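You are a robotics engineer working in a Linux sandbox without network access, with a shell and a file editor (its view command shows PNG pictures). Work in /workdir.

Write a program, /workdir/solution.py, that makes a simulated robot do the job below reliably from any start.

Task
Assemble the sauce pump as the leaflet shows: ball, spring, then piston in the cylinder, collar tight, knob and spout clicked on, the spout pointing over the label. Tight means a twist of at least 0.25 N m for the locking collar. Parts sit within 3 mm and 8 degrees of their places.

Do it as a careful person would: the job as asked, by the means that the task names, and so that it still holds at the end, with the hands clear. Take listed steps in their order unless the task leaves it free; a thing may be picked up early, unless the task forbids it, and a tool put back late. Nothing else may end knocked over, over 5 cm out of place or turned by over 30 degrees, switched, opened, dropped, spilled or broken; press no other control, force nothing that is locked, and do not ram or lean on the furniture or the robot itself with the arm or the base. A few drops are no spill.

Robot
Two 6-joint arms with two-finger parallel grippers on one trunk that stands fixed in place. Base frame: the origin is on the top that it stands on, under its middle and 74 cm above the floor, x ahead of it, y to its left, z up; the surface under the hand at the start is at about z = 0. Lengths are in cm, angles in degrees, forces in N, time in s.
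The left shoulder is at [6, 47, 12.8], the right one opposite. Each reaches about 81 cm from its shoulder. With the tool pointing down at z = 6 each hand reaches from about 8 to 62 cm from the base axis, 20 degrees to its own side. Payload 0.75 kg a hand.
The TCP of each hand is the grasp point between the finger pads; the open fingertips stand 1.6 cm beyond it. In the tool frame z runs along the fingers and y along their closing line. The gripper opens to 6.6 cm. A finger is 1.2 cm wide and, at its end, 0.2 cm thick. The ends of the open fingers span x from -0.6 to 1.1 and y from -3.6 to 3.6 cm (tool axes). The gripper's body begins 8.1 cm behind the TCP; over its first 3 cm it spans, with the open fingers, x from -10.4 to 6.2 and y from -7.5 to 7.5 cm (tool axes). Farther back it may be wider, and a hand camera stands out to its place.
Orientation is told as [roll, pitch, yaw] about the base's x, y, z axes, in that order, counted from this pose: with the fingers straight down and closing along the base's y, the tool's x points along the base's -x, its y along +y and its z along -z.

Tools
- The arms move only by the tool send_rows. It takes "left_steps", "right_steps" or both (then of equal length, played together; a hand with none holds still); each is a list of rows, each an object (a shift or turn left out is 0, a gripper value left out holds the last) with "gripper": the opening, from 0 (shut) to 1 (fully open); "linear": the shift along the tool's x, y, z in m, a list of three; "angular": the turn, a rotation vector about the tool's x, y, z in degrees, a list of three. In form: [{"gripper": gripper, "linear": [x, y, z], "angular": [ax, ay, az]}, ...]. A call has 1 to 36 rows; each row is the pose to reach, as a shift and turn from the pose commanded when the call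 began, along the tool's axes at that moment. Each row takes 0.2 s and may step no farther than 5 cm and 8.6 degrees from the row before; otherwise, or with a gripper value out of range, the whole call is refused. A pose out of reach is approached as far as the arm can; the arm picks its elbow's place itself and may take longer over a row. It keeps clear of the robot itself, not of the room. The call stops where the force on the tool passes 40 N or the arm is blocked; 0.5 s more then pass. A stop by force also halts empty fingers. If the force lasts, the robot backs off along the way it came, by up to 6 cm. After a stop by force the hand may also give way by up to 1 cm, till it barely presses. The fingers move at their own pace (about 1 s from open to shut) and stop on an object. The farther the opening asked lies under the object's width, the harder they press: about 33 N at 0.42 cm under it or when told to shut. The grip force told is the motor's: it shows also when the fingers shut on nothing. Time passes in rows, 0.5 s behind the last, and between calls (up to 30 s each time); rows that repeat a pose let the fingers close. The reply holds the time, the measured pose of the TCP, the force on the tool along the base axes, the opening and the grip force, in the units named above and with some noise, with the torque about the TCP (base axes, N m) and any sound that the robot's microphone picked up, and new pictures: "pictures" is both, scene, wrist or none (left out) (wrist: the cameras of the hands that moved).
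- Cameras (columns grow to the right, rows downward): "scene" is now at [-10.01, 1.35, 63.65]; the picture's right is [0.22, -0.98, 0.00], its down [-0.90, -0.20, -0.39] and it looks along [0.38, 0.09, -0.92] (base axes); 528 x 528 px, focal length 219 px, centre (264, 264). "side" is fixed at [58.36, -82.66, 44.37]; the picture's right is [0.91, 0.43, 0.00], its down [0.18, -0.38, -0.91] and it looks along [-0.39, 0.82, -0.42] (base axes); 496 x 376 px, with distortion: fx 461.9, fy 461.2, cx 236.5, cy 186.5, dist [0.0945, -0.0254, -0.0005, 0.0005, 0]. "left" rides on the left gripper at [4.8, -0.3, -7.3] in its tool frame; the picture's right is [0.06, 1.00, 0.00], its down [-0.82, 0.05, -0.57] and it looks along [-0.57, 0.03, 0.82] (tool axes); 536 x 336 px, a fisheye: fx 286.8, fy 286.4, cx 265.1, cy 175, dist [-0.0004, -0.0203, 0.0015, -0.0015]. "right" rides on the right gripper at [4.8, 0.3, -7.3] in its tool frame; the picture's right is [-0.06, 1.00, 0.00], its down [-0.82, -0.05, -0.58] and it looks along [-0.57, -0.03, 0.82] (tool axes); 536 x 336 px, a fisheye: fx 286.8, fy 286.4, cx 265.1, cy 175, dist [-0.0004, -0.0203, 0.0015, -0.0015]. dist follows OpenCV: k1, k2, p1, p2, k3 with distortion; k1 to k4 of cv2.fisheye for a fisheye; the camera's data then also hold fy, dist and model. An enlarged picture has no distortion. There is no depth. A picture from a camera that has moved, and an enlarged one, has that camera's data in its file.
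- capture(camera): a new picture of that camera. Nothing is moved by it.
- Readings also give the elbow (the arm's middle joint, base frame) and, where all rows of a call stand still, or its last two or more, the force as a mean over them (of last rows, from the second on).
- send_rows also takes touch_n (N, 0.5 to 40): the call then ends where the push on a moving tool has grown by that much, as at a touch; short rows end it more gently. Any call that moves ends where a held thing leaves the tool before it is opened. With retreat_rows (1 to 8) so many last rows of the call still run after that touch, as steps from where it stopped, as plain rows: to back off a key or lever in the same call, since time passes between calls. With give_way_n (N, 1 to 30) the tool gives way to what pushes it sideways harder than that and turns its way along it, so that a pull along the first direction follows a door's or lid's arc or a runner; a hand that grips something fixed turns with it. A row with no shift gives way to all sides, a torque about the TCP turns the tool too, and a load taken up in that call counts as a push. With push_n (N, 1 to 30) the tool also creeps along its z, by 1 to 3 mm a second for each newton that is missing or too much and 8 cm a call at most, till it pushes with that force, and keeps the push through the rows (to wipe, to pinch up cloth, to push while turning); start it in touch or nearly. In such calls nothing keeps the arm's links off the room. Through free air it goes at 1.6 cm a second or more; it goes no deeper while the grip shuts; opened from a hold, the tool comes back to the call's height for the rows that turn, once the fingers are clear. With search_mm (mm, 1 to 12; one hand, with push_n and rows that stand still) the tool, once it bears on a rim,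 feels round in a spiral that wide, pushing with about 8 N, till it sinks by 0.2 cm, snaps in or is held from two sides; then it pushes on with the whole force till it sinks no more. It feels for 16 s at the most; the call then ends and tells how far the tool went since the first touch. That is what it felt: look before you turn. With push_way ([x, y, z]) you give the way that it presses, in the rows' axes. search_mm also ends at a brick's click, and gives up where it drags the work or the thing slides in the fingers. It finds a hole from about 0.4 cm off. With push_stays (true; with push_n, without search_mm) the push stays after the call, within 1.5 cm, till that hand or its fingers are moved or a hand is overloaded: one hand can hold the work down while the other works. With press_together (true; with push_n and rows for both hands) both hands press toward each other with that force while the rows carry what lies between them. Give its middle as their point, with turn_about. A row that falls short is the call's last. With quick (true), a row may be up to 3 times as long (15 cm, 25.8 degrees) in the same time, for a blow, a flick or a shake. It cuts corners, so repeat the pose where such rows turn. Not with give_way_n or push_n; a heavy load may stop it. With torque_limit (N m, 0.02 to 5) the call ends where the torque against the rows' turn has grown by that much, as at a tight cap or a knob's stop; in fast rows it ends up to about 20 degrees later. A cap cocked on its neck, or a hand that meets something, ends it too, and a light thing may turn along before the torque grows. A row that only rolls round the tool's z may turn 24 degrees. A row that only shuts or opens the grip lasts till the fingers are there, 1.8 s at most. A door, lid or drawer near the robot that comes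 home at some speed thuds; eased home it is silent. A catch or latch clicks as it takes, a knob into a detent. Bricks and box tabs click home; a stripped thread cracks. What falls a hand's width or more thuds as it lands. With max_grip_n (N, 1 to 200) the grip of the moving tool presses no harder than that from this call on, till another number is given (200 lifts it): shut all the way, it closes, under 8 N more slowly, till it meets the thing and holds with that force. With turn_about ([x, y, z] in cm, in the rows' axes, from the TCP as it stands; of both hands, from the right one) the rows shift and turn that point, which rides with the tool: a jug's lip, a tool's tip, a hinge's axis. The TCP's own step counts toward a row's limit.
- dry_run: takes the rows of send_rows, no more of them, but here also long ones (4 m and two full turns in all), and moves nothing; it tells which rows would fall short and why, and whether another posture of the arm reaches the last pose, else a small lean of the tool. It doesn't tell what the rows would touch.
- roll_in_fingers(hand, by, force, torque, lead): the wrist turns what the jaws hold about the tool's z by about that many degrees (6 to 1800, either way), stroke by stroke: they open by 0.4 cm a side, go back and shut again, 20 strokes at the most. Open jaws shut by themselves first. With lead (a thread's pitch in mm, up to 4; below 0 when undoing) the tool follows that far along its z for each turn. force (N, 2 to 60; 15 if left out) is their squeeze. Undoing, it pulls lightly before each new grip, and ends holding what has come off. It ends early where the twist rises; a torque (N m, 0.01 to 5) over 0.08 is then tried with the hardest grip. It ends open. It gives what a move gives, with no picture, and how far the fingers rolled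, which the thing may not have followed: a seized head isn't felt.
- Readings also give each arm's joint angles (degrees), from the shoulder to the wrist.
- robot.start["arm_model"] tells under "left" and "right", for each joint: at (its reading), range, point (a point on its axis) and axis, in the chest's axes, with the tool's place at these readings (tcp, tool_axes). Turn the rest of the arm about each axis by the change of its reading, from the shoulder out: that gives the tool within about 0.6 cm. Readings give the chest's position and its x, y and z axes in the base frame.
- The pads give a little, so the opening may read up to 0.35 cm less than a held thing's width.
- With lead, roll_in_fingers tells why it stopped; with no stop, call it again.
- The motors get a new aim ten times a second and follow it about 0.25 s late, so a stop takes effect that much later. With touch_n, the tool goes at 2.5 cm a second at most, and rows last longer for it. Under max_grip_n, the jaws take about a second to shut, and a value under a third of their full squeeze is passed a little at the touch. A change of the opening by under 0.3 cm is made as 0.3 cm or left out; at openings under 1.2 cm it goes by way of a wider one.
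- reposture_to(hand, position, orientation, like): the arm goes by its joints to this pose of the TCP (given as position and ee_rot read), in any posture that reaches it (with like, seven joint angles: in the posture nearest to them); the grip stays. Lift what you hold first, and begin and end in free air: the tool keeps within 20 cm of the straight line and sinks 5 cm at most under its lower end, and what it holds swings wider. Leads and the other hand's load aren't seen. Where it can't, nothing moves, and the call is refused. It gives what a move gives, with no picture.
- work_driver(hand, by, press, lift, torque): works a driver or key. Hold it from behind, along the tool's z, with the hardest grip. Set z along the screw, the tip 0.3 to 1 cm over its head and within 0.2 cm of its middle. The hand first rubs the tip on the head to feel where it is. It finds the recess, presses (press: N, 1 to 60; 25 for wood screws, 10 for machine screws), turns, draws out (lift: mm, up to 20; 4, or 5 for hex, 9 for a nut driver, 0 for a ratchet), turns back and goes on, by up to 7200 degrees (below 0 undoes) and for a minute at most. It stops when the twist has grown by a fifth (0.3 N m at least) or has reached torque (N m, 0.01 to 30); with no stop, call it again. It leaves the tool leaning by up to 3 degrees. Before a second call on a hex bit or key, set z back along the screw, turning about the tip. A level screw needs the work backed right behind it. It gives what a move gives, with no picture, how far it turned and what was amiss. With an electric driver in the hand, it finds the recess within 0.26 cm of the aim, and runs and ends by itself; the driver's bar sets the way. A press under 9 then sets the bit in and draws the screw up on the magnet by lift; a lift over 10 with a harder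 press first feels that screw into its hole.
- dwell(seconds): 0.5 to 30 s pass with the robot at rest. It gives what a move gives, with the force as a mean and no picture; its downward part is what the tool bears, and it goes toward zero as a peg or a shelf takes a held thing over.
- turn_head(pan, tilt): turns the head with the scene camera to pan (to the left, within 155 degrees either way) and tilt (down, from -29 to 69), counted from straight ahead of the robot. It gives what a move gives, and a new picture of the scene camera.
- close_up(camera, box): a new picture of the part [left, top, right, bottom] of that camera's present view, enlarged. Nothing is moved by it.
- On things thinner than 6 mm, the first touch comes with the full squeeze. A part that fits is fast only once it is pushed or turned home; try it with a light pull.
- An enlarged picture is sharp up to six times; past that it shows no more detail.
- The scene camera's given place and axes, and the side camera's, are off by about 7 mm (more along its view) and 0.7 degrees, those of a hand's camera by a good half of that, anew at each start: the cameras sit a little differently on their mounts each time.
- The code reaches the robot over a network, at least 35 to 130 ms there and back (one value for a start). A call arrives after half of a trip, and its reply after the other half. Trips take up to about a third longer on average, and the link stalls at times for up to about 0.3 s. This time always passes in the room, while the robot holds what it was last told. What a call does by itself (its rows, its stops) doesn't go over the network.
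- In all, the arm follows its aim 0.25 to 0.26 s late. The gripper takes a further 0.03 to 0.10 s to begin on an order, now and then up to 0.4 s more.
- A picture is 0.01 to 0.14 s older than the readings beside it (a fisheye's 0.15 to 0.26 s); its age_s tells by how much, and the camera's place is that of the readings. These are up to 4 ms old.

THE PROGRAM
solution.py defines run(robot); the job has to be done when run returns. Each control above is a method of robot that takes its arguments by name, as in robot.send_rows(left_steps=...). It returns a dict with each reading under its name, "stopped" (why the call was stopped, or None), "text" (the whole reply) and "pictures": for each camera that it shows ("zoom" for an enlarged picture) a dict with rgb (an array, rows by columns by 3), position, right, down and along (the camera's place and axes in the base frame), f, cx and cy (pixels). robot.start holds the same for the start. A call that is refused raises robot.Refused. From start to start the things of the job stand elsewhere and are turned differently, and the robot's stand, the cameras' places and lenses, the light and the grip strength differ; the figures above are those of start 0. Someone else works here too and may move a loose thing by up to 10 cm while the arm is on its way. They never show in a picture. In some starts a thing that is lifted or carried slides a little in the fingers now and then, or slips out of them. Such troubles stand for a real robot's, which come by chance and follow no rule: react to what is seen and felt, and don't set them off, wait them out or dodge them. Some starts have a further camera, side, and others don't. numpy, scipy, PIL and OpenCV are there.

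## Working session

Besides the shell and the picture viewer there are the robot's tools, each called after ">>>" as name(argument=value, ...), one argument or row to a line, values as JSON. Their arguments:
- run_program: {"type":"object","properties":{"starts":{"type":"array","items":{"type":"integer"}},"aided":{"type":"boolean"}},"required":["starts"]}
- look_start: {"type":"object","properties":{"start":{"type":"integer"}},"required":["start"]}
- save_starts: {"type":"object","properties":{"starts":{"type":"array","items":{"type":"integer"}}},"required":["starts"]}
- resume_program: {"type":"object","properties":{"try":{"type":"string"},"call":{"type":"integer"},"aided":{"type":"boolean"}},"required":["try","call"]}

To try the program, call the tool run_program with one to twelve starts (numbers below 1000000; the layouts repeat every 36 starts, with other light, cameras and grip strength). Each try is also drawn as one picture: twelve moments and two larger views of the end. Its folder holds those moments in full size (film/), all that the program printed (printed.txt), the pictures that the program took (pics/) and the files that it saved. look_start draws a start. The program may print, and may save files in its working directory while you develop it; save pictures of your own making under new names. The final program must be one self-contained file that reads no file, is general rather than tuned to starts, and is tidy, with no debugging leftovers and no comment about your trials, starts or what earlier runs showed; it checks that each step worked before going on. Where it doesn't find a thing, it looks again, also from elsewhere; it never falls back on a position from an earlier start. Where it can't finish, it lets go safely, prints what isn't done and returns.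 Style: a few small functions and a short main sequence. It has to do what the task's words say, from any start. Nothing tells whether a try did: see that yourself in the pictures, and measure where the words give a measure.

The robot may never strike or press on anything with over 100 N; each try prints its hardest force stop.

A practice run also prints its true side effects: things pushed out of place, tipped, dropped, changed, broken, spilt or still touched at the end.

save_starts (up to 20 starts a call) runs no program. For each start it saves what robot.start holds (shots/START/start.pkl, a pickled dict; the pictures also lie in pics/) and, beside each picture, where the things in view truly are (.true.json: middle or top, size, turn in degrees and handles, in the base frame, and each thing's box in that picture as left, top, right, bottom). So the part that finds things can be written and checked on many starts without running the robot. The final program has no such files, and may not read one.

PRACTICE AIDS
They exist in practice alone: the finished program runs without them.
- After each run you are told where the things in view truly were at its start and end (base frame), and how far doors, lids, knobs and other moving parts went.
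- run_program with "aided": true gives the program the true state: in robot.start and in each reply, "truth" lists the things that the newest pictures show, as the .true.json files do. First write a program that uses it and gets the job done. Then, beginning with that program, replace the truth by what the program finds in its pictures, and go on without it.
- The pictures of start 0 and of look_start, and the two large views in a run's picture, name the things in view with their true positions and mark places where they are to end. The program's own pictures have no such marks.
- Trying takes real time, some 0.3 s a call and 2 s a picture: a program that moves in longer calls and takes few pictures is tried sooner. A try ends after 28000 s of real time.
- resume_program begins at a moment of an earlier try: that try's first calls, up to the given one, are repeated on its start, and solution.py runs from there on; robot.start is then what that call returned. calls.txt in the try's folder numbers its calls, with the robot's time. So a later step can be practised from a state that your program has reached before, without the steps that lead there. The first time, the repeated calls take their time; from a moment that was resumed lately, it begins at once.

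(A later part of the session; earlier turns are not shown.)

```bash
cd /workdir && cat src/40_look.py src/45_survey.py
```

```text
# ---------------------------------------------------------------- looking with the hands

SIGHT = unit([-0.34, 0, 0.94])
FOUND = 0.35


def drum(radius, height):
    return Lathe([(0, 0), (radius, 0), (radius, height), (0, height)])


class Bench:
    """The robot, and what it knows of the things before it."""

    def __init__(self, robot):
        self.robot, self.arms, self.things = robot, [Arm(robot, name) for name in ("left", "right")], {}
        self.head, self.scene = None, None
        self.fixtures = [Body("post", [drum(6, 3), Tube([(0, 0, 0), (-12, 0, 45)], 3.5)], np.eye(4))]
        plate = Block([turn(z=a) @ [10.8, y, z] for a in range(0, 360, 90) for y in (-4.5, 4.5) for z in (0, 1.2)])
        self.fixtures += [Body("foot", [plate, drum(7.5, 15), box((-20, 0), (-6, 6), (0, 10))], frame(arm.shoulder * [1, 1, 0])) for arm in self.arms]
        self.failures, self.rng = 0, np.random.default_rng(0)

    def __getitem__(self, name):
        if name not in self.things:
            raise Trouble(f"the {name} is not to be found")
        return self.things[name]

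    def whim(self, count):
        """Costs by chance, so that a step that has failed is tried in another way."""
        return self.rng.uniform(0, 3 * self.failures, count)

    def partner(self, arm):
        return self.arms[arm is self.arms[0]]

    def around(self, *but):
        """All that stands in the way."""
        loads = [arm.load for arm in self.arms]
        return [body for body in (*self.things.values(), *self.fixtures) if body not in but and body not in loads]

    def pump(self):
        """The stand, and the parts that have been put into it."""
        return [body for body in self.things.values() if lineage(body)[-1].name == "stand"]

    def near(self, arm, bodies):
        """What may hide the bodies from the arm's camera."""
        P = np.vstack([body.corners() for body in bodies])
        return [arm.hand] + [body for body in (*self.things.values(), self.partner(arm).hand) if body.gap(P).min() < 10]

    def park(self, arm):
        rest = np.array([25.0 * arm.side, -10, 95, 0, 95, arm.q[5]])
        if np.abs(arm.q - rest).max() > 5:
            arm.travel(arm.true(np.r_[rest[:5], np.clip(rest[5], -90, 90)]), self.around() + [self.partner(arm).bulk()], 3)

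    def rest(self):
        for arm in self.arms:
            self.park(arm)

    def travel(self, arm, T, within=0.8):
        other = self.partner(arm)
        if other.side * other.q[0] < 15 and not other.load:
            self.park(other)
        arm.travel(T, self.around() + [other.bulk()] + [other.load] * bool(other.load), within)


def lineage(body):
    return [] if body is None else [body] + lineage(body.parent)


def look(bench, arm, *groups, margin=1.0, with_head=False):
    """Fits the hand and the groups of bodies to a new picture.  Nothing changes unless each group's first body is found."""
    bodies = [body for group in groups for body in group]
    others, wide = bench.near(arm, bodies), arm.wide()
    P = np.vstack([wide.trace(group[0], others)[0] for group in groups])
    if not len(P):
        return None
    views = [arm.view(np.vstack([P + margin * way for way in AXES]))]
    if with_head:
        picture = enlarged(bench.robot, "scene", bench.scene, np.vstack([body.corners() for body in bodies]))
        views.append(View(picture, Body("head", [], bench.head.T, spread([0.2, 0.2, 0.6], 0.1, bench.head.T[:3, :3])), np.eye(4)))
        others.append(arm.bulk())
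    arm.hand.spread = arm.doubt()
    before = [(node, node.local) for node in free_nodes(views, bodies)]
    for view, group in itertools.product(views, groups):
        slide(view, group, bodies + others)
    cover = fit(views, bodies, others)
    if all(group[0].match > FOUND and group[0].seen > 12 for group in groups):
        arm.learn(cover[:6, :6])
        return views[0]
    for node, local in before:
        node.local = local
    return None


def look_at_fingers(arm):
    """Finds how the camera sits on the hand."""
    pictures, fits = (arm.lens, arm.robot.capture(camera=arm.name)["pictures"][arm.name]), []
    hand = Body("hand", finger_edges(arm.width), np.eye(4), step=0.15)
    for picture, depth in itertools.product(pictures, np.arange(-1.2, 1.3, 0.4)):
        lens = Body("lens", [], frame(depth * SIGHT), spread(0.4, 0.02))
        slide(View(picture, lens, arm.mount), [hand])
        fit([View(picture, lens, arm.mount) for picture in pictures], [hand])
        fits.append((hand.match, lens.p))
    arm.lens_shift = max(fits, key=lambda pair: pair[0])[1]


def postures(azimuths, tilts, leans=(0,)):
    """Turns of a hand that points down: about the vertical, about its closing line, and sideways."""
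    a, t, s = np.array(list(itertools.product(azimuths, tilts, leans)), float).T
    return about(2, a) @ frame(R=TOOL_DOWN) @ about(1, t) @ about(0, s)


def slanted(*slants, azimuths=range(0, 360, 30)):
    """Directions at these angles from the vertical."""
    return np.array([turn(z=a) @ turn(y=s) @ UP for s in slants for a in (azimuths if s else (0,))])


def cheapest(cost, extra, bound=np.inf):
    """The index with the least `cost + extra(indices)` under `bound`, and that sum; `extra` is only asked where it matters."""
    order, best = np.argsort(cost), (None, bound)
    for k in range(0, len(order), 40):
        some = order[k:k + 40]
        if not cost[some[0]] < best[1]:
            break
        total = cost[some] + extra(some)
        best = min(best, (some[total.argmin()], total.min()), key=lambda pair: pair[1])
    return best


def viewpoint(bench, arm, target, sides, distance):
    """The cost of seeing the point `target` with the hand's camera from one of the sides, and the hand's pose for it."""
    sides = np.array([side for side in sides if len(in_sight(target[None] + 9 * side, target + distance * side, bench.around()))]).reshape(-1, 3)
    turns = postures(range(0, 360, 15), range(-70, 41, 10), (-30, -15, 0, 15, 30))
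    askew = 1 + turns[:, :3, :3] @ SIGHT @ sides.T
    i, j = np.nonzero(askew < 0.05)
    T = turns[i] @ frame(-arm.mount[:3, 3])
    T[:, :3, 3] += target + distance * sides[j]
    cost = arm.strain(T) + 60 * askew[i, j] + np.abs(arm.aim(T) - arm.q) @ [2, 2, 2, 1, 1, 1] / 100
    k, cost = cheapest(cost, lambda some: np.where(arm.room(T[some], bench.around(), loaded=True) > 3, 0, np.inf))
    return cost, None if k is None else T[k]


def approach(bench, arms, target, sides, distance=25):
    """Takes the camera of one of the arms to where it sees the point `target`.  Returns that arm, or None."""
    (_, T), arm = min([(viewpoint(bench, arm, target, sides, distance), arm) for arm in arms], key=lambda pair: pair[0][0])
    if T is not None:
        bench.travel(arm, T)
        return arm
    return None


def lookout(bench, arm, T, hosts, ring):
    """A pose near T from which the camera, looking past the held part, best tells where the points `ring` of the hosts are."""
    shifts = np.array(list(itertools.product(*2 * [(-12, -8, -4.5, -2, 0, 2, 4.5, 8, 12)], (0, 3, 7))), float)
    poses = np.array([frame(shift) @ T for shift in shifts])
    fine = np.isfinite(arm.strain(poses)) & (arm.room(poses, bench.around(), loaded=True) > 1.2)
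    cost = np.where(fine, 0.006 * np.linalg.norm(shifts, axis=1), np.inf)
    here, others, wide = arm.hand.T, bench.near(arm, hosts) + [arm.load], arm.wide()
    arm.hand.spread = spread(0.4, 1.0)
    free = free_nodes([wide], hosts)

    def doubt(k):
        arm.hand.T = poses[k]
        information = np.linalg.inv(arm.hand.spread)
        for host in hosts:
            uv, _, scale, J, _ = motion(wide, host, others, free, 0.5)
            J = (J[:, :6] / scale)[wide.within(uv, 12)]
            information = information + J.T @ J / 0.25 ** 2
        moves = np.array([np.r_[way, np.radians(np.cross(p - arm.hand.p, way))] for p in ring for way in np.diag([1, 1, 0.4])])
        return np.sqrt(np.sum(moves @ np.linalg.inv(information) * moves) / len(ring))

    k = cheapest(cost, lambda some: np.array([doubt(k) if fine[k] else 0 for k in some]))[0]
    arm.hand.T = here
    return T if k is None else poses[k]


def get_bearings(bench, arm):
    """Teaches the arm where it truly is, by looks at the large things."""
    marks = [bench[name] for name in ("lid", "jar", "stand", "rack") if name in bench.things]
    count = 0
    for mark in sorted(marks, key=lambda mark: np.linalg.norm(mark.p - arm.shoulder)):
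        if count < 3 and approach(bench, [arm], mark.middle, slanted(0, 20, 40 if count == 0 else 0)):
            count += bool(look(bench, arm, [mark], margin=3))
    if not count:
        raise Trouble(f"the {arm.name} hand's camera recognises nothing")


def find_label(bench):
    """Turns the stand's frame so that its label lies toward -y."""
    stand, matches = bench["stand"], {}
    for yaw in (0, 180):
        label = Body("label", MODELS["label"], frame(R=turn(z=yaw)), spread(0.05, 0.5), stand, 0.15)
        sides = slanted(40, 55, azimuths=yaw_of(label.T) - 90 + np.arange(-45, 46, 15))
        arm = approach(bench, bench.arms, label.middle, sides, 26)
        view = arm and look(bench, arm, [stand], margin=2)
        if view:
            fit([view], [label], bench.near(arm, [label]), 0.3)
            matches[yaw] = label.match if label.seen > 60 else 0.42
            if label.match > 0.6 and label.seen > 60:
                break
    if all(abs(match - 0.42) < 0.05 for match in matches.values()):
        raise Trouble("the label is not to be seen")
    if matches.get(180, 0.42) > matches.get(0, 0.42):
        stand.T = stand.T @ about(2, 180)

# ---------------------------------------------------------------- surveying the table


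def overview(bench):
    """The head camera's view of the table, put together from enlarged parts, and the robot's own parts in it."""
    bench.rest()
    if bench.head is None:
        picture = bench.robot.turn_head(pan=0, tilt=60)["pictures"]["scene"]
        bench.head = Body("head", [], camera_pose(picture))
        bench.scene = View(picture, bench.head, np.eye(4))
    tiles = [[bench.robot.close_up(camera="scene", box=[int(bench.scene.size[0] // 4 * k) for k in (c, r, c + 1, r + 1)])["pictures"]["zoom"]
              for c in range(4)] for r in (1, 2)]
    picture = dict(tiles[0][0], rgb=np.vstack([np.hstack([tile["rgb"] for tile in row]) for row in tiles]))
    return Finder(View(picture, bench.head, np.eye(4)), bench.fixtures + [arm.bulk() for arm in bench.arms])


def locate(bench, finder, name, thorough):
    """The thing as the finder sees it: where it was last, else anywhere."""
    known = bench.things.get(name)
    last = known.T if known else bench["rack"].T @ frame(DIMPLE) if name == "ball" and "rack" in bench.things else None
    best = thing(name) if last is None else finder.rate(name, last, spread([0.4, 0.4, 0.04], [0.3, 0.3, 2]))
    if best.score > 0.8 * SURE:
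        return best
    for tilt in (*LOOKS[name][1], None) if thorough and name in SMALL else LOOKS[name][1]:
        if best.score < SURE + 0.15 * (name == "spout"):
            found = finder.find(name, tilt, known.p[2] if known and known.parent else 0)
            best = found if found.score > best.score * (1.2 if tilt is None else 1) else best
    return best


def settle(bench, found):
    """Takes over where a thing was found.  A part of the pump takes the whole pump along."""
    known = bench.things.setdefault(found.name, found)
    if known in bench.pump():
        shift = offset(known.T, found.T)
        yaw = wrap(yaw_of(found.T) - yaw_of(known.T), 360 if known.name == "lid" else 180)
        if np.hypot(*shift[:2]) > 1 or abs(yaw) > 4:
            bench["stand"].T = nudged(bench["stand"].T, [*shift[:2], 0, 0, 0, yaw])
    else:
        known.T, known.spread, known.score = found.T, ON_TABLE if found.spread[3, 3] < 1 else found.spread, found.score


def survey(bench):
    """Finds the pump and all loose things with the head camera.  What is not seen is taken to be where it was."""
    first, finder = bench.head is None, overview(bench)
    built = [body.name for body in bench.pump()]
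    top = next((name for name in ("lid", "jar") if name in built), "stand")
    wanted = {top, *LOOKS.keys() - built} - {arm.load.name for arm in bench.arms if arm.load}
    for names, least in ((LARGE, SURE), (LARGE, LIKELY), (ROUND, SURE), (SMALL[::-1], LIKELY)):
        if first and names is ROUND and bench.things:
            finder = level_head(bench, finder)
        for name in filter(wanted.__contains__, names):
            found = locate(bench, finder, name, least == LIKELY)
            if found.score > least:
                wanted.remove(name)
                settle(bench, found)
                for body in bench.pump() if name == top else [bench[name]]:
                    finder.explain(body)


def level_head(bench, finder):
    """Corrects the head camera's pose, so that the things found so far stand flat on the table."""
    things, bench.head.spread = list(bench.things.values()), spread(0.9, 0.7)
    for body in things:
        body.spread = spread([1, 1, 0.04], [0.2, 0.2, 2])
    fit([finder.view], things)
    for body in things:
        body.spread = ON_TABLE
    bench.head.spread = None
    return Finder(finder.view, finder.known)


def seek(bench, name):
    """Looks for a thing with the hands' cameras: behind what hides the table from the head, then all over it."""
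    behind = [body.p * [1, 1, 0] + 10 * unit((body.p - bench.head.p) * [1, 1, 0]) for body in bench.around() if body.name in ("stand", "jar")]
    for site in behind + [np.array([x, y, 0.0]) for y in (-40, -15, 15, 40) for x in (18, 45)]:
        arm = approach(bench, [arm for arm in bench.arms if not arm.load], site, slanted(0, 15, 30), 30)
        if arm:
            view = arm.view(site + 20 * AXES)
            found = locate(bench, Finder(view, [*bench.around(), arm.hand]), name, False)
            if found.score > SURE:
                return settle(bench, found)
    raise Trouble(f"the {name} is not to be found")


def examine(bench, name):
    """The thing.  If it is missing it is sought, and if it does not lie flat it is looked at closely."""
    if name not in bench.things:
        survey(bench)
    if name not in bench.things:
        seek(bench, name)
    part = bench[name]
    if part.parent is None and part.spread[3, 3] > 1:
        arm = approach(bench, bench.arms, part.middle, slanted(0, 15), 24)
        found = arm and locate(bench, Finder(arm.view(part.middle + 9 * AXES), [*bench.around(part), arm.hand]), name, True)
        if found and found.score > LIKELY:
            settle(bench, found)
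        for slant in (35, 0) if arm else ():
            part.spread = spread([0.5, 0.5, 1], 8)
            if approach(bench, [arm], part.middle, slanted(slant), 18):
                look(bench, arm, [part], margin=2.5)
        part.spread = spread(0.3, 3)
    return part
```

```bash
cd /workdir && cat src/00_head.py src/35_find.py src/50_plan.py
```

```text
"""Assemble the sauce pump: jar, lid, cylinder, ball, spring, piston, collar, knob, spout.

Every part has an edge model that is fitted to the pictures of the head and hand cameras.  The fit tells
where the part is, where the hand truly is and how the part sits in the fingers.  Lengths are in cm.
"""
import itertools

import cv2
import numpy as np
from scipy.linalg import block_diag
from scipy.spatial import ConvexHull, cKDTree
from scipy.spatial.transform import Rotation

# ---------------------------------------------------------------- frames

UP = np.array([0.0, 0.0, 1.0])
AXES = np.vstack([np.eye(3), -np.eye(3)])
TOOL_DOWN = np.diag([-1.0, 1.0, -1.0])


def unit(v):
    v = np.asarray(v, float)
    return v / (np.linalg.norm(v, axis=-1, keepdims=True) + 1e-12)


def turn(x=0.0, y=0.0, z=0.0):
    """Rotation matrix of a rotation vector in degrees."""
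    return Rotation.from_rotvec([x, y, z], degrees=True).as_matrix()


def turn_of(R):
    return Rotation.from_matrix(R).as_rotvec(degrees=True)


def about(axis, degrees):
    """Poses turned about one of the three axes, one for each angle."""
    a, (i, j) = np.radians(degrees), ((axis + 1) % 3, (axis + 2) % 3)
    T = np.tile(np.eye(4), (*np.shape(a), 1, 1))
    T[..., i, i], T[..., i, j], T[..., j, i], T[..., j, j] = np.cos(a), -np.sin(a), np.sin(a), np.cos(a)
    return T


def frame(p=(0, 0, 0), R=None):
    T = np.eye(4)
    T[:3, 3] = p
    if R is not None:
        T[:3, :3] = R
    return T


def inv(T):
    return frame(-T[:3, :3].T @ T[:3, 3], T[:3, :3].T)


def apply(T, P):
    return np.asarray(P, float) @ T[:3, :3].T + T[:3, 3]


def nudged(T, d):
    """T shifted by d[:3] and turned about its own origin by d[3:] (base axes, degrees)."""
    return frame(T[:3, 3] + d[:3], turn(*d[3:]) @ T[:3, :3])


def offset(A, B):
    """The nudge that takes A to B."""
    return np.r_[B[:3, 3] - A[:3, 3], turn_of(B[:3, :3] @ A[:3, :3].T)]


def between(A, B, shift, degrees):
    """Poses from A on to B, in steps no longer than these."""
    d = offset(A, B)
    count = int(max(np.linalg.norm(d[:3]) / shift, np.linalg.norm(d[3:]) / degrees)) + 1
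    return np.array([nudged(A, d * (k + 1) / count) for k in range(count)])


def raised(T, dz):
    return frame(dz * UP) @ T


def yaw_of(T):
    return np.degrees(np.arctan2(T[1, 0], T[0, 0]))


def angle(a, b):
    return np.degrees(np.arccos(np.clip(unit(a) @ unit(b), -1, 1)))


def wrap(a, period=360):
    return (a + period / 2) % period - period / 2


# ---------------------------------------------------------------- finding things anywhere on the table

TABLE = np.array([[-5.0, -62.0], [68.0, 62.0]])
ON_TABLE = spread([0.25, 0.25, 0.04], [0.2, 0.2, 1.5])
LARGE = ("leaflet", "rack", "jar", "lid", "stand")
ROUND = ("knob", "collar", "cylinder", "spring", "piston", "ball")
SMALL = (*ROUND, "spout")
SURE, LIKELY = 0.33, 0.15

# thing: its colour, and the tilts at which it may rest
LOOKS = {
    "leaflet": ("white", (0,)), "rack": ("blue", (0,)), "jar": ("dark", (0,)), "lid": ("pale", (0,)), "stand": ("pale", (0,)),
    "knob": ("red", (0, 180, 53)), "collar": ("dark", (0, 180, 90)), "cylinder": ("pale", (0, 88)), "piston": ("pale", (0, 95)),
    "spring": ("pale", (0, 90)), "ball": ("pale", (0,)), "spout": ("pale", (-97, 97)),
}


def thing(name, T=np.eye(4), doubt=ON_TABLE):
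    return Body(name, MODELS[name], T, doubt, step=0.25 if name in LARGE else 0.15)


def resting(hull, R):
    """The pose in which a thing, turned by R, rests on the table with its middle over the origin."""
    P = hull @ R.T
    return frame(-(P.min(0) + P.max(0) * [1, 1, 0]) / [2, 2, 1], R)


def table_grid(step):
    return np.array([(x, y, 0) for x in np.arange(*TABLE[:, 0], step) for y in np.arange(*TABLE[:, 1], step)])


def sample(image, uv):
    cells = np.rint(uv).astype(int)
    return image[np.clip(cells[..., 1], 0, image.shape[0] - 1), np.clip(cells[..., 0], 0, image.shape[1] - 1)]


class Finder:
    """Seeks things in one view, by their colour against the green mat and by their edges."""

    def __init__(self, view, known):
        self.view, self.known, self.maps = view, [], {}
        log = np.log(cv2.GaussianBlur(view.rgb.astype(np.float32), (0, 0), 1.2) + 8)
        uv = view.project(table_grid(2))
        mat = sample(log, uv[view.within(uv)])
        log -= np.median(mat[np.argsort(mat @ [0.5, -1, 0.5])[:len(mat) // 2 + 1]], 0)
        light, warm = log.mean(2), log[..., 0] - log[..., 2]
        red, blue = np.clip((warm - 0.45) / 0.2, 0, 1), np.clip((-warm - 0.3) / 0.2, 0, 1)
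        grey = np.clip((log @ np.float32([0.5, -1, 0.5]) - 0.04) / 0.05, 0, 1) * (1 - red) * (1 - blue)
        pale, dark = grey * np.clip(light / 0.2 + 2, 0, 1), grey * np.clip(-light / 0.15, 0, 1)
        green = cv2.erode((grey + red + blue < 0.1).astype(np.uint8), np.ones((11, 11), np.uint8))
        outlines = [c for c in cv2.findContours(green, cv2.RETR_EXTERNAL, cv2.CHAIN_APPROX_SIMPLE)[0] if cv2.contourArea(c) > 0.01 * green.size]
        on_mat = cv2.fillConvexPoly(0 * green, cv2.convexHull(np.vstack(outlines)), 1) if outlines else green
        self.paints = {"white": pale, "red": red * on_mat, "blue": blue * on_mat, "dark": dark * on_mat, "pale": pale * on_mat}
        for body in known:
            self.explain(body)

    def explain(self, body):
        """Takes a known body's colour out of the search."""
        self.known.append(body)
        mask = np.zeros(self.view.size[::-1], np.uint8)
        for solid in body.solids:
            for P in np.array_split(solid.skin(), 12 if isinstance(solid, Tube) else 1):
                uv = self.view.project(apply(body.T, P))
                cv2.fillConvexPoly(mask, cv2.convexHull(np.clip(uv, -5000, 5000).astype(np.int32)), 1)
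        mask = cv2.dilate(mask, np.ones(2 * [21 if body.name == "leaflet" else 7], np.uint8)) > 0
        for paint in ("dark",) if body.name in ("jar", "foot", "arm", "hand") else ("blue",) if body.name == "rack" else ("pale", "dark", "red"):
            self.paints[paint][mask] *= 0.3
        if body.name == "rack":
            self.explain(Body("screws", MODELS["screws"], body.T))

    def pixels(self, p):
        """Pixels per cm of a shift along x and y at the point p."""
        return (self.view.project(p + np.eye(3)[:2]) - self.view.project(p)).T

    def guesses(self, body, turns, cell, height):
        """The body's likeliest poses with one of the turns, best first."""
        view, paint = self.view, self.paints[LOOKS[body.name][0]]
        hull, inner = body.hull(), np.vstack([solid.inside() for solid in body.solids])
        sites = table_grid(14 * cell)
        sites = sites[view.within(view.project(sites), -20)]
        if not len(sites):
            return []
        shrink = max(1, round(cell * np.linalg.norm(self.pixels(sites.mean(0)), axis=0).max()))
        if shrink not in self.maps:
            self.maps[shrink] = edge_maps(view, shrink)
        paint = cv2.resize(paint, self.maps[shrink][0].shape[::-1], interpolation=cv2.INTER_AREA)
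        near = cv2.dilate(paint, np.ones((17, 17), np.uint8))
        poses = np.array([raised(resting(hull, R), height) for R in turns])
        colour = np.array([sample(near, view.project(sites[:, None] + apply(T, inner)) / shrink).mean(1) for T in poses])
        found = []
        for k in np.argsort(-colour.ravel())[:min(np.sum(colour > 0.6 * colour.max()), 400 + 2 * len(turns))]:
            body.T = frame(sites[k % len(sites)]) @ poses[k // len(sites)]
            _, uv, normal = view.trace(body, step=max(2 * cell, 0.3))
            if len(uv) > 6:
                scores = shift_scores(self.maps[shrink], shrink, uv, normal, 10)
                scores *= shift_scores([paint] * 8, shrink, view.project(apply(body.T, inner)), inner[:, :2], 10)
                shift = np.linalg.solve(self.pixels(body.middle), shrink * (np.array(np.unravel_index(scores.argmax(), scores.shape))[::-1] - 10))
                found.append((scores.max(), frame([*shift, 0]) @ body.T))
        best = []
        for _, T in sorted(found, key=lambda pair: -pair[0]):
            if len(best) < 8 + len(turns) // 100 and all(np.abs(apply(T, hull) - apply(other, hull)).max() > 3 * cell for other in best):
                best.append(T)
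        return best

    def rate(self, name, T, doubt, reach=0.6):
        """The thing, fitted from the pose T on, with a `score` for how well it then suits the picture."""
        body = thing(name, T, doubt)
        others = [other for other in self.known if other.gap(body.middle[None])[0] < 25]
        if all(other.gap(apply(T, body.hull())).min() > -1.5 for other in others):
            fit([self.view], [body], others, reach)
            inner = apply(body.T, np.vstack([solid.inside() for solid in body.solids]))
            uv = self.view.project(inner[in_sight(inner, self.view.eye, others)])
            colour = sample(self.paints[LOOKS[name][0]], uv[self.view.within(uv)])
            body.score = body.match * colour.sum() / max(len(colour), 0.7 * len(inner))
        return body

    def find(self, name, tilt, height=0):
        """The thing, as it best suits the picture when it rests at that tilt; a tilt of None stands for any pose."""
        body = thing(name)
        cell = max(np.linalg.norm(np.ptp(body.corners(), axis=0)) / 40, 0.17)
        yaws = range(-150, -29, 6) if name == "leaflet" else (0,) if name in ROUND and tilt in (0, 180) else range(0, 360, 6)
        if tilt is None:
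            turns, cell, doubt = Rotation.random(600 if name in ROUND else 3000, random_state=0).as_matrix(), 1.5 * cell, spread(0.5, 10)
        else:
            turns, doubt = [turn(z=yaw) @ turn(y=tilt) for yaw in yaws], spread([3 * cell, 3 * cell, 0.04], [0.3, 0.3, 3])
        rated = [self.rate(name, T, doubt, max(2 * cell, 0.6)) for T in self.guesses(body, turns, cell, height)]
        return max([body, *rated], key=lambda candidate: candidate.score)


def carve(finders, body):
    """Moves the body, from somewhere near, to the pose in which its colour covers it best in all the finders' views."""
    cell, low, rng = 0.25, body.middle * [1, 1, 0] - [11, 11, 0.5], np.random.default_rng(0)
    cells = low + cell * np.moveaxis(np.indices((88, 88, 48)), 0, -1)
    outside = np.zeros(cells.shape[:3])
    for finder in finders:
        view, mask = finder.view, (finder.paints[LOOKS[body.name][0]] > 0.6).astype(np.uint8)
        apart = cv2.distanceTransform(1 - cv2.morphologyEx(mask, cv2.MORPH_OPEN, np.ones((3, 3), np.uint8)), cv2.DIST_L2, 3)
        uv = view.project(cells)
        outside += np.where(view.within(uv), np.minimum(sample(apart, uv) * np.linalg.norm(cells - view.eye, axis=-1) / view.picture["f"], 1), 0.5)
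    middle, outside = apply(inv(body.T), body.middle), np.pad(outside, 1, constant_values=len(finders))
    P, R = body.hull()[::3] - middle, Rotation.random(20000, random_state=0)
    p = rng.choice(cells.reshape(-1, 3)[np.argsort(outside[1:-1, 1:-1, 1:-1].ravel())[:600]], len(R)) - R.apply(rng.choice(P, len(R)))
    for scale in np.geomspace(1, 0.05, 25):
        i = np.clip(np.rint((P @ R.inv().as_matrix() + p[:, None] - low) / cell).astype(int) + 1, 0, np.array(outside.shape) - 1)
        best = np.argsort(outside[i[..., 0], i[..., 1], i[..., 2]].mean(1))[:300].repeat(12)
        jolt = rng.normal(0, scale, (len(best), 6)) * (np.arange(len(best)) % 12 > 0)[:, None]
        R, p = Rotation.from_rotvec(0.2 * jolt[:, :3]) * R[best], p[best] + 0.5 * jolt[:, 3:]
    body.T = frame(p[0], R[0].as_matrix()) @ frame(-middle)

# ---------------------------------------------------------------- choosing grips and places

ANY_WAY = range(0, 360, 15)


def grips(name, point, width, opening, depth, tilts, azimuths=ANY_WAY, axes=None):
    """Ways to take a part: the pads meet it at `point`, `depth` behind the fingertips, and the hand meets it nowhere else."""
    G = frame(point, axes) @ postures(azimuths, tilts) @ frame((-0.2, 0, depth - 1.6))
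    if name in SMALL:
        filling = np.vstack([hand_balls(width), hand_balls(opening)])
        G = G[(thing(name).gap(carried(G, filling).reshape(-1, 3)).reshape(len(G), -1) - filling[:, 3]).min(1) > -0.05]
    return G, width, opening


def wall_grips(x, y, z):
    return grips("wall", (x, y, z), 0.3, 2.6, 0.8, range(-50, 51, 10), (90, 270) if abs(y) <= CORE[1] else (0, 180))


def lean(most, least=0, step=10):
    return [tilt for tilt in range(-most, most + 1, step) if abs(tilt) >= least]


# The grips with which a part is brought to its seat, and further ones for merely picking it up.
GRIPS = {
    "jar": [wall_grips(*point, 7.9) for point in ((4.85, 0), (-4.85, 0), (0, 6.65), (0, -6.65))],
    "lid": [grips("lid", (*NECK, 2.2), 3.74, 5.8, 0.8, lean(60))],
    "cylinder": [grips("cylinder", (0, 0, 10.25), 3.6, 5.6, 0.55, lean(90))],
    "ball": [grips("ball", (0, 0, 0.8), 1.6, 3.2, 0.35, lean(70))],
    "spring": [grips("spring", (0, 0, 4.0), 2.0, 3.8, 0.6, lean(90))],
    "piston": [grips("piston", (0, 0, 6.8), 0.98, 3.4, 0.9, lean(90))],
    "collar": [grips("collar", (0, 0, 1.6), 5.0, 6.6, 0.9, lean(70))],
    "knob": [grips("knob", (0, 0, 1.8), 4.0, 6.0, 0.8, lean(70))],
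    "spout": [grips("spout", (0, 0, 5.3), 1.06, 2.8, 0.7, lean(20), (90, 270))],
}
SPARE_GRIPS = {
    "cylinder": [grips("wall", (0, 0, 4.5), 2.84, 4.6, 0.7, lean(135, 45, 15))],
    "spring": [grips("spring", (0, 0, 1.2), 2.0, 3.6, 0.5, lean(180, 60, 15))],
    "piston": [grips("piston", (0, 0, 0.9), 2.1, 3.8, 0.6, lean(180, 60, 15))],
    "collar": [grips("collar", (0, 0, 1.0), 5.0, 6.6, 0.8, lean(180, 60, 15))],
    "knob": [grips("knob", (0, 0, 1.7), 4.0, 6.0, 0.6, lean(180, 60, 15))],
    "spout": [grips("spout", (0, 0, 2.0), 1.88, 3.2, 0.5, lean(150, 30)), grips("spout", (0, 0, 3.9), 1.06, 2.2, 0.3, lean(150, 30, 15))]
    + [grips("spout", (0, y, 5.9), 1.06, 2.4, 0.3, lean(150, 30, 15), axes=turn(x=90)) for y in (-2.4, -4)]
    + [grips("spout", (0, -2, 5.9), 1.06, 2.4, 0.12, [t for t in lean(145, 35, 5) if abs(abs(t) - 90) > 30], (0, 180), turn(x=90))],
}
FORCES = {"spring": 10, "ball": 15}

# part: its host, its place in the host's frame, how high above that it starts to enter and is let go, its possible turns
SEATS = {
    "jar": ("stand", (0, 0, 1.4), 7.1, 0.3, (0, 180)),
    "lid": ("jar", (0, 0, 7.97), 0.63, -0.5, (0,)),
    "cylinder": ("lid", (*NECK, -6.53), 9.6, 0.2, ANY_WAY),
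    "ball": ("cylinder", (0, 0, 0.4), 10.9, 10.9, ANY_WAY),
    "spring": ("cylinder", (0, 0, 2.4), 8.4, 5.3, ANY_WAY),
    "piston": ("cylinder", (0, 0, 7.2), 3.6, 0, ANY_WAY),
    "collar": ("cylinder", (0, 0, 8.57), 6.4, 0.8, ANY_WAY),
    "knob": ("piston", (0, 0, 6.8), 1.0, 0, ANY_WAY),
    "spout": ("lid", (*PORT, 0.7), 1.2, 0.1, (0,)),
}
MEETINGS = np.vstack([frame((x, y, 28)) @ postures(range(0, 360, 30), lean(75, 0, 15), lean(60, 0, 30)) for x in (20, 30) for y in (-10, 0, 10)])


def crowding(room, least):
    return np.where(room > least, 4 * np.exp(least - np.maximum(room, least)), np.inf)


def back(distance):
    return frame((0, 0, -distance))


def seats(bench, name):
    """The poses that the part may have in its place."""
    host, place, entry, _, turns = SEATS[name]
    poses = about(2, yaw_of(bench["stand"].T) + np.array(turns, float))
    if name == "ball":
        poses = np.array([frame(0.8 * UP) @ a @ about(1, tilt) @ b @ back(0.8) for tilt in (0, 25, 50) for a in poses[::2] for b in poses[::2]])
    return frame(apply(bench[host].T, place + entry * UP) - entry * UP) @ poses


def awkwardness(arm, T, *others):
    """The cost of working with the hand at the poses T, and of passing through the others."""
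    return np.maximum.reduce([arm.strain(pose) for pose in (T, *others)]) + 4 * (1 + T[..., 2, 2]) + 40 * T[..., 2, 1] ** 2


def placings(bench, arm, part, way, goals, rise, dues=0):
    """For each grip of one kind: the least cost of bringing the part to one of the goals, and the index of that goal."""
    G, width, opening = way
    ends = goals[None] @ G[:, None]
    cost, every = awkwardness(arm, ends, raised(ends, rise + 2.5)) + dues, np.arange(len(G))
    best = np.argsort(cost, 1)[:, :5 if len(G) > 1 else None]
    ends, cost = ends[every[:, None], best], cost[every[:, None], best]
    fine = np.isfinite(cost)
    if fine.any():
        cost[fine] += crowding(arm.room(ends[fine], bench.around(part), (width + opening) / 2), -0.25)
    return cost.min(1), best[every, cost.argmin(1)]


def best_grip(bench, part, prospects):
    """The cost, arm, grip, route and sequel for taking the part where it lies.

    A prospect is an arm, a kind of grips, what each of them costs later on, the route that follows and each grip's sequel.
    """
    best, things = (np.inf, None, None, None, None), bench.around(part)
    for arm, (G, width, opening), later, route, sequels in prospects:
        some = np.flatnonzero((later < best[0]) & ((part.T @ G)[:, 2, 2] < -0.2))
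        T = part.T @ G[some]
        cost = later[some] + awkwardness(arm, T, T @ back(6), raised(T, 5)) + 2 * np.maximum(T[:, 2, 0], 0) + bench.whim(len(T))
        cost += 2 * np.maximum(np.linalg.norm((T[:, :3, 3] - part.middle)[:, :2], axis=1) - 5, 0) * (part.name == "jar")

        def crowd(few):
            room = np.minimum(*[arm.room(T[few] @ back(d), things, opening, floor=-9) for d in (0, 2.5)])
            return crowding(room, 0.1) + crowding(5 * arm.room(T[few], [], opening), -0.3)

        k, cost = cheapest(cost, crowd, best[0])
        if k is not None:
            best = (cost, arm, (G[some[k]], width, opening), route, sequels[some[k]])
    return best


def all_grips(part):
    return GRIPS[part.name] + SPARE_GRIPS.get(part.name, [])


def to_seat(bench, part):
    """The prospects of bringing the part straight to its seat."""
    _, _, entry, low, _ = SEATS[part.name]
    goals = raised(seats(bench, part.name), low)
    return [(arm, way, placings(bench, arm, part, way, goals, entry - low)[0], "seat", way[0]) for arm in bench.arms for way in GRIPS[part.name]]


def to_other_hand(bench, part, direct):
    """The prospects of passing the part to the hand that brings it to its seat."""
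    prospects = []
    for (taker, (G, _, opening), later, *_), way in itertools.product(direct, SPARE_GRIPS.get(part.name, [])):
        some, filling = np.argsort(later)[:24], hand_balls(way[2])
        P = carried(way[0], filling).reshape(-1, 3)
        room = np.array([(Body("hand", fingers(opening) + [PALM], G[k]).gap(P).reshape(len(way[0]), -1) - filling[:, 3]).min(1) for k in some])
        cost = later[some, None] + crowding(room, 0.3) + 10
        prospects.append((bench.partner(taker), way, cost.min(0), "hand", G[some[cost.argmin(0)]]))
    return prospects


def free_places(bench, part, avoid):
    """Poses in which the part could rest at free places on the table, and how unsafely it would."""
    hull, others, sites = part.hull(), bench.around(part) + avoid, []
    grid = np.array([(x, y, 1.0) for x in range(14, 50, 3) for y in range(-39, 40, 3)])
    room = np.min([np.minimum(other.gap(grid), 20) for other in others], 0) - np.linalg.norm(np.ptp(hull[:, :2], axis=0)) / 2.4
    for k in np.argsort(np.abs(grid[:, 1]) + np.abs(grid[:, 0] - 28) - 4 * np.minimum(room, 7)):
        if room[k] > 2.5 and len(sites) < 8 and all(np.linalg.norm(grid[k] - site) > 8 for site in sites):
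            sites.append(grid[k] - UP)
    tilts = list(dict.fromkeys([*LOOKS[part.name][1], 0]))
    rests = np.array([resting(hull, turn(z=yaw) @ turn(y=tilt)) for tilt in tilts for yaw in range(0, 360, 45)])
    return np.array([frame(site) @ rests for site in sites]).reshape(-1, 4, 4), np.tile(np.repeat(12.0 * np.arange(len(tilts)), 8), len(sites))


def to_table(bench, part, onward=(), avoid=()):
    """The prospects of setting the part down, where it suits the prospects `onward`."""
    (poses, dues), here = free_places(bench, part, list(avoid)), part.local
    for k in range(len(poses) if onward else 0):
        part.T = poses[k]
        dues[k] += 15 + min(best_grip(bench, part, onward)[0], 60)
    part.local = here
    found = [(arm, way, *placings(bench, arm, part, way, poses, 2, dues)) for arm in bench.arms for way in all_grips(part) if len(poses)]
    return [(arm, way, cost, "table", poses[goal]) for arm, way, cost, goal in found]


def plan(bench, part):
    """The best way for the part toward its seat: straight, by way of the other hand, or by way of the table."""
    prospects = to_seat(bench, part)
    if best_grip(bench, part, prospects)[0] > 20:
        prospects += to_other_hand(bench, part, prospects)
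    if best_grip(bench, part, prospects)[0] > 35:
        prospects += to_table(bench, part, prospects)
    return best_grip(bench, part, prospects)


def plan_meeting(bench, giver, G):
    """The pose in which a hand best offers its load to the other hand's grip G."""
    taker, ends = bench.partner(giver), MEETINGS @ giver.load.local @ G
    apart = giver.side * ((MEETINGS - ends) @ back(18))[:, 1, 3]
    cost = sum(np.maximum(arm.strain(T), arm.strain(T @ back(6))) + 4 * (1 + T[:, 2, 2]) for arm, T in ((giver, MEETINGS), (taker, ends)))
    k = cheapest(cost + crowding(apart / 3, 2), lambda few: crowding(np.minimum(
        giver.room(MEETINGS[few], bench.around(), loaded=True), taker.room(ends[few], bench.around())), 3))[0]
    if k is None:
        raise Trouble(f"the hands find no place to pass the {giver.load.name}")
    return MEETINGS[k]


def plan_shift(bench):
    """The shift of the stand that brings it within easy reach of the arms, and the parts that lie in its way."""
    stand, others = bench["stand"], bench.around(bench["stand"])
    fetchers = [min(bench.arms, key=lambda arm: np.linalg.norm(arm.shoulder - bench["ball"].p))] if "ball" in bench.things else bench.arms
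    shifts = np.array([(0.0, 0, 0)] + [d * turn(z=a)[:, 0] for d in (3, 4.5, 6, 8, 10, 13, 16, 20, 24) for a in range(0, 360, 10)])
    length, rim = np.linalg.norm(shifts, axis=1), apply(stand.T, MODELS["stand"][0].ring(2.05, 0.5, 40)[0])
    tolls = np.array([8 if other.name in SEATS and other.name != "ball" else np.inf for other in others])

    def reach(point, hands, heights, arms):
        poses = np.array([frame(shift) @ stand.T @ frame((*point, 0)) @ hands for shift in shifts])
        return np.min([awkwardness(arm, *[raised(poses, z) for z in heights]).min(1) for arm in arms], 0)

    def gaps(shift):
        return np.array([[min(other.gap(rim + share * shift).min(), 9) for other in others] for share in np.linspace(0, 1, 9)])

    def blocked(gap):
        return np.any(gap < np.minimum(gap[0] - 0.2, 1.5), 0)

    def crowd(gap):
        return np.where(blocked(gap), tolls, np.maximum(np.minimum(gap[0], 6) - gap[-1], 0) / 2).sum()

    cost = (2 * reach(NECK, postures(range(0, 360, 90), (0,)), (13, 22), bench.arms) + reach(PORT, postures((90, 270), (0,)), (15, 21), bench.arms)
            + reach(NECK, postures(range(0, 360, 30), lean(40, 0, 20)), (14, 19), fetchers) + 0.25 * length + 3 * (length > 0))
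    shift = shifts[cheapest(cost, lambda few: np.array([crowd(gaps(shift)) for shift in shifts[few]]))[0] or 0]
    return shift, list(itertools.compress(others, blocked(gaps(shift))))
```

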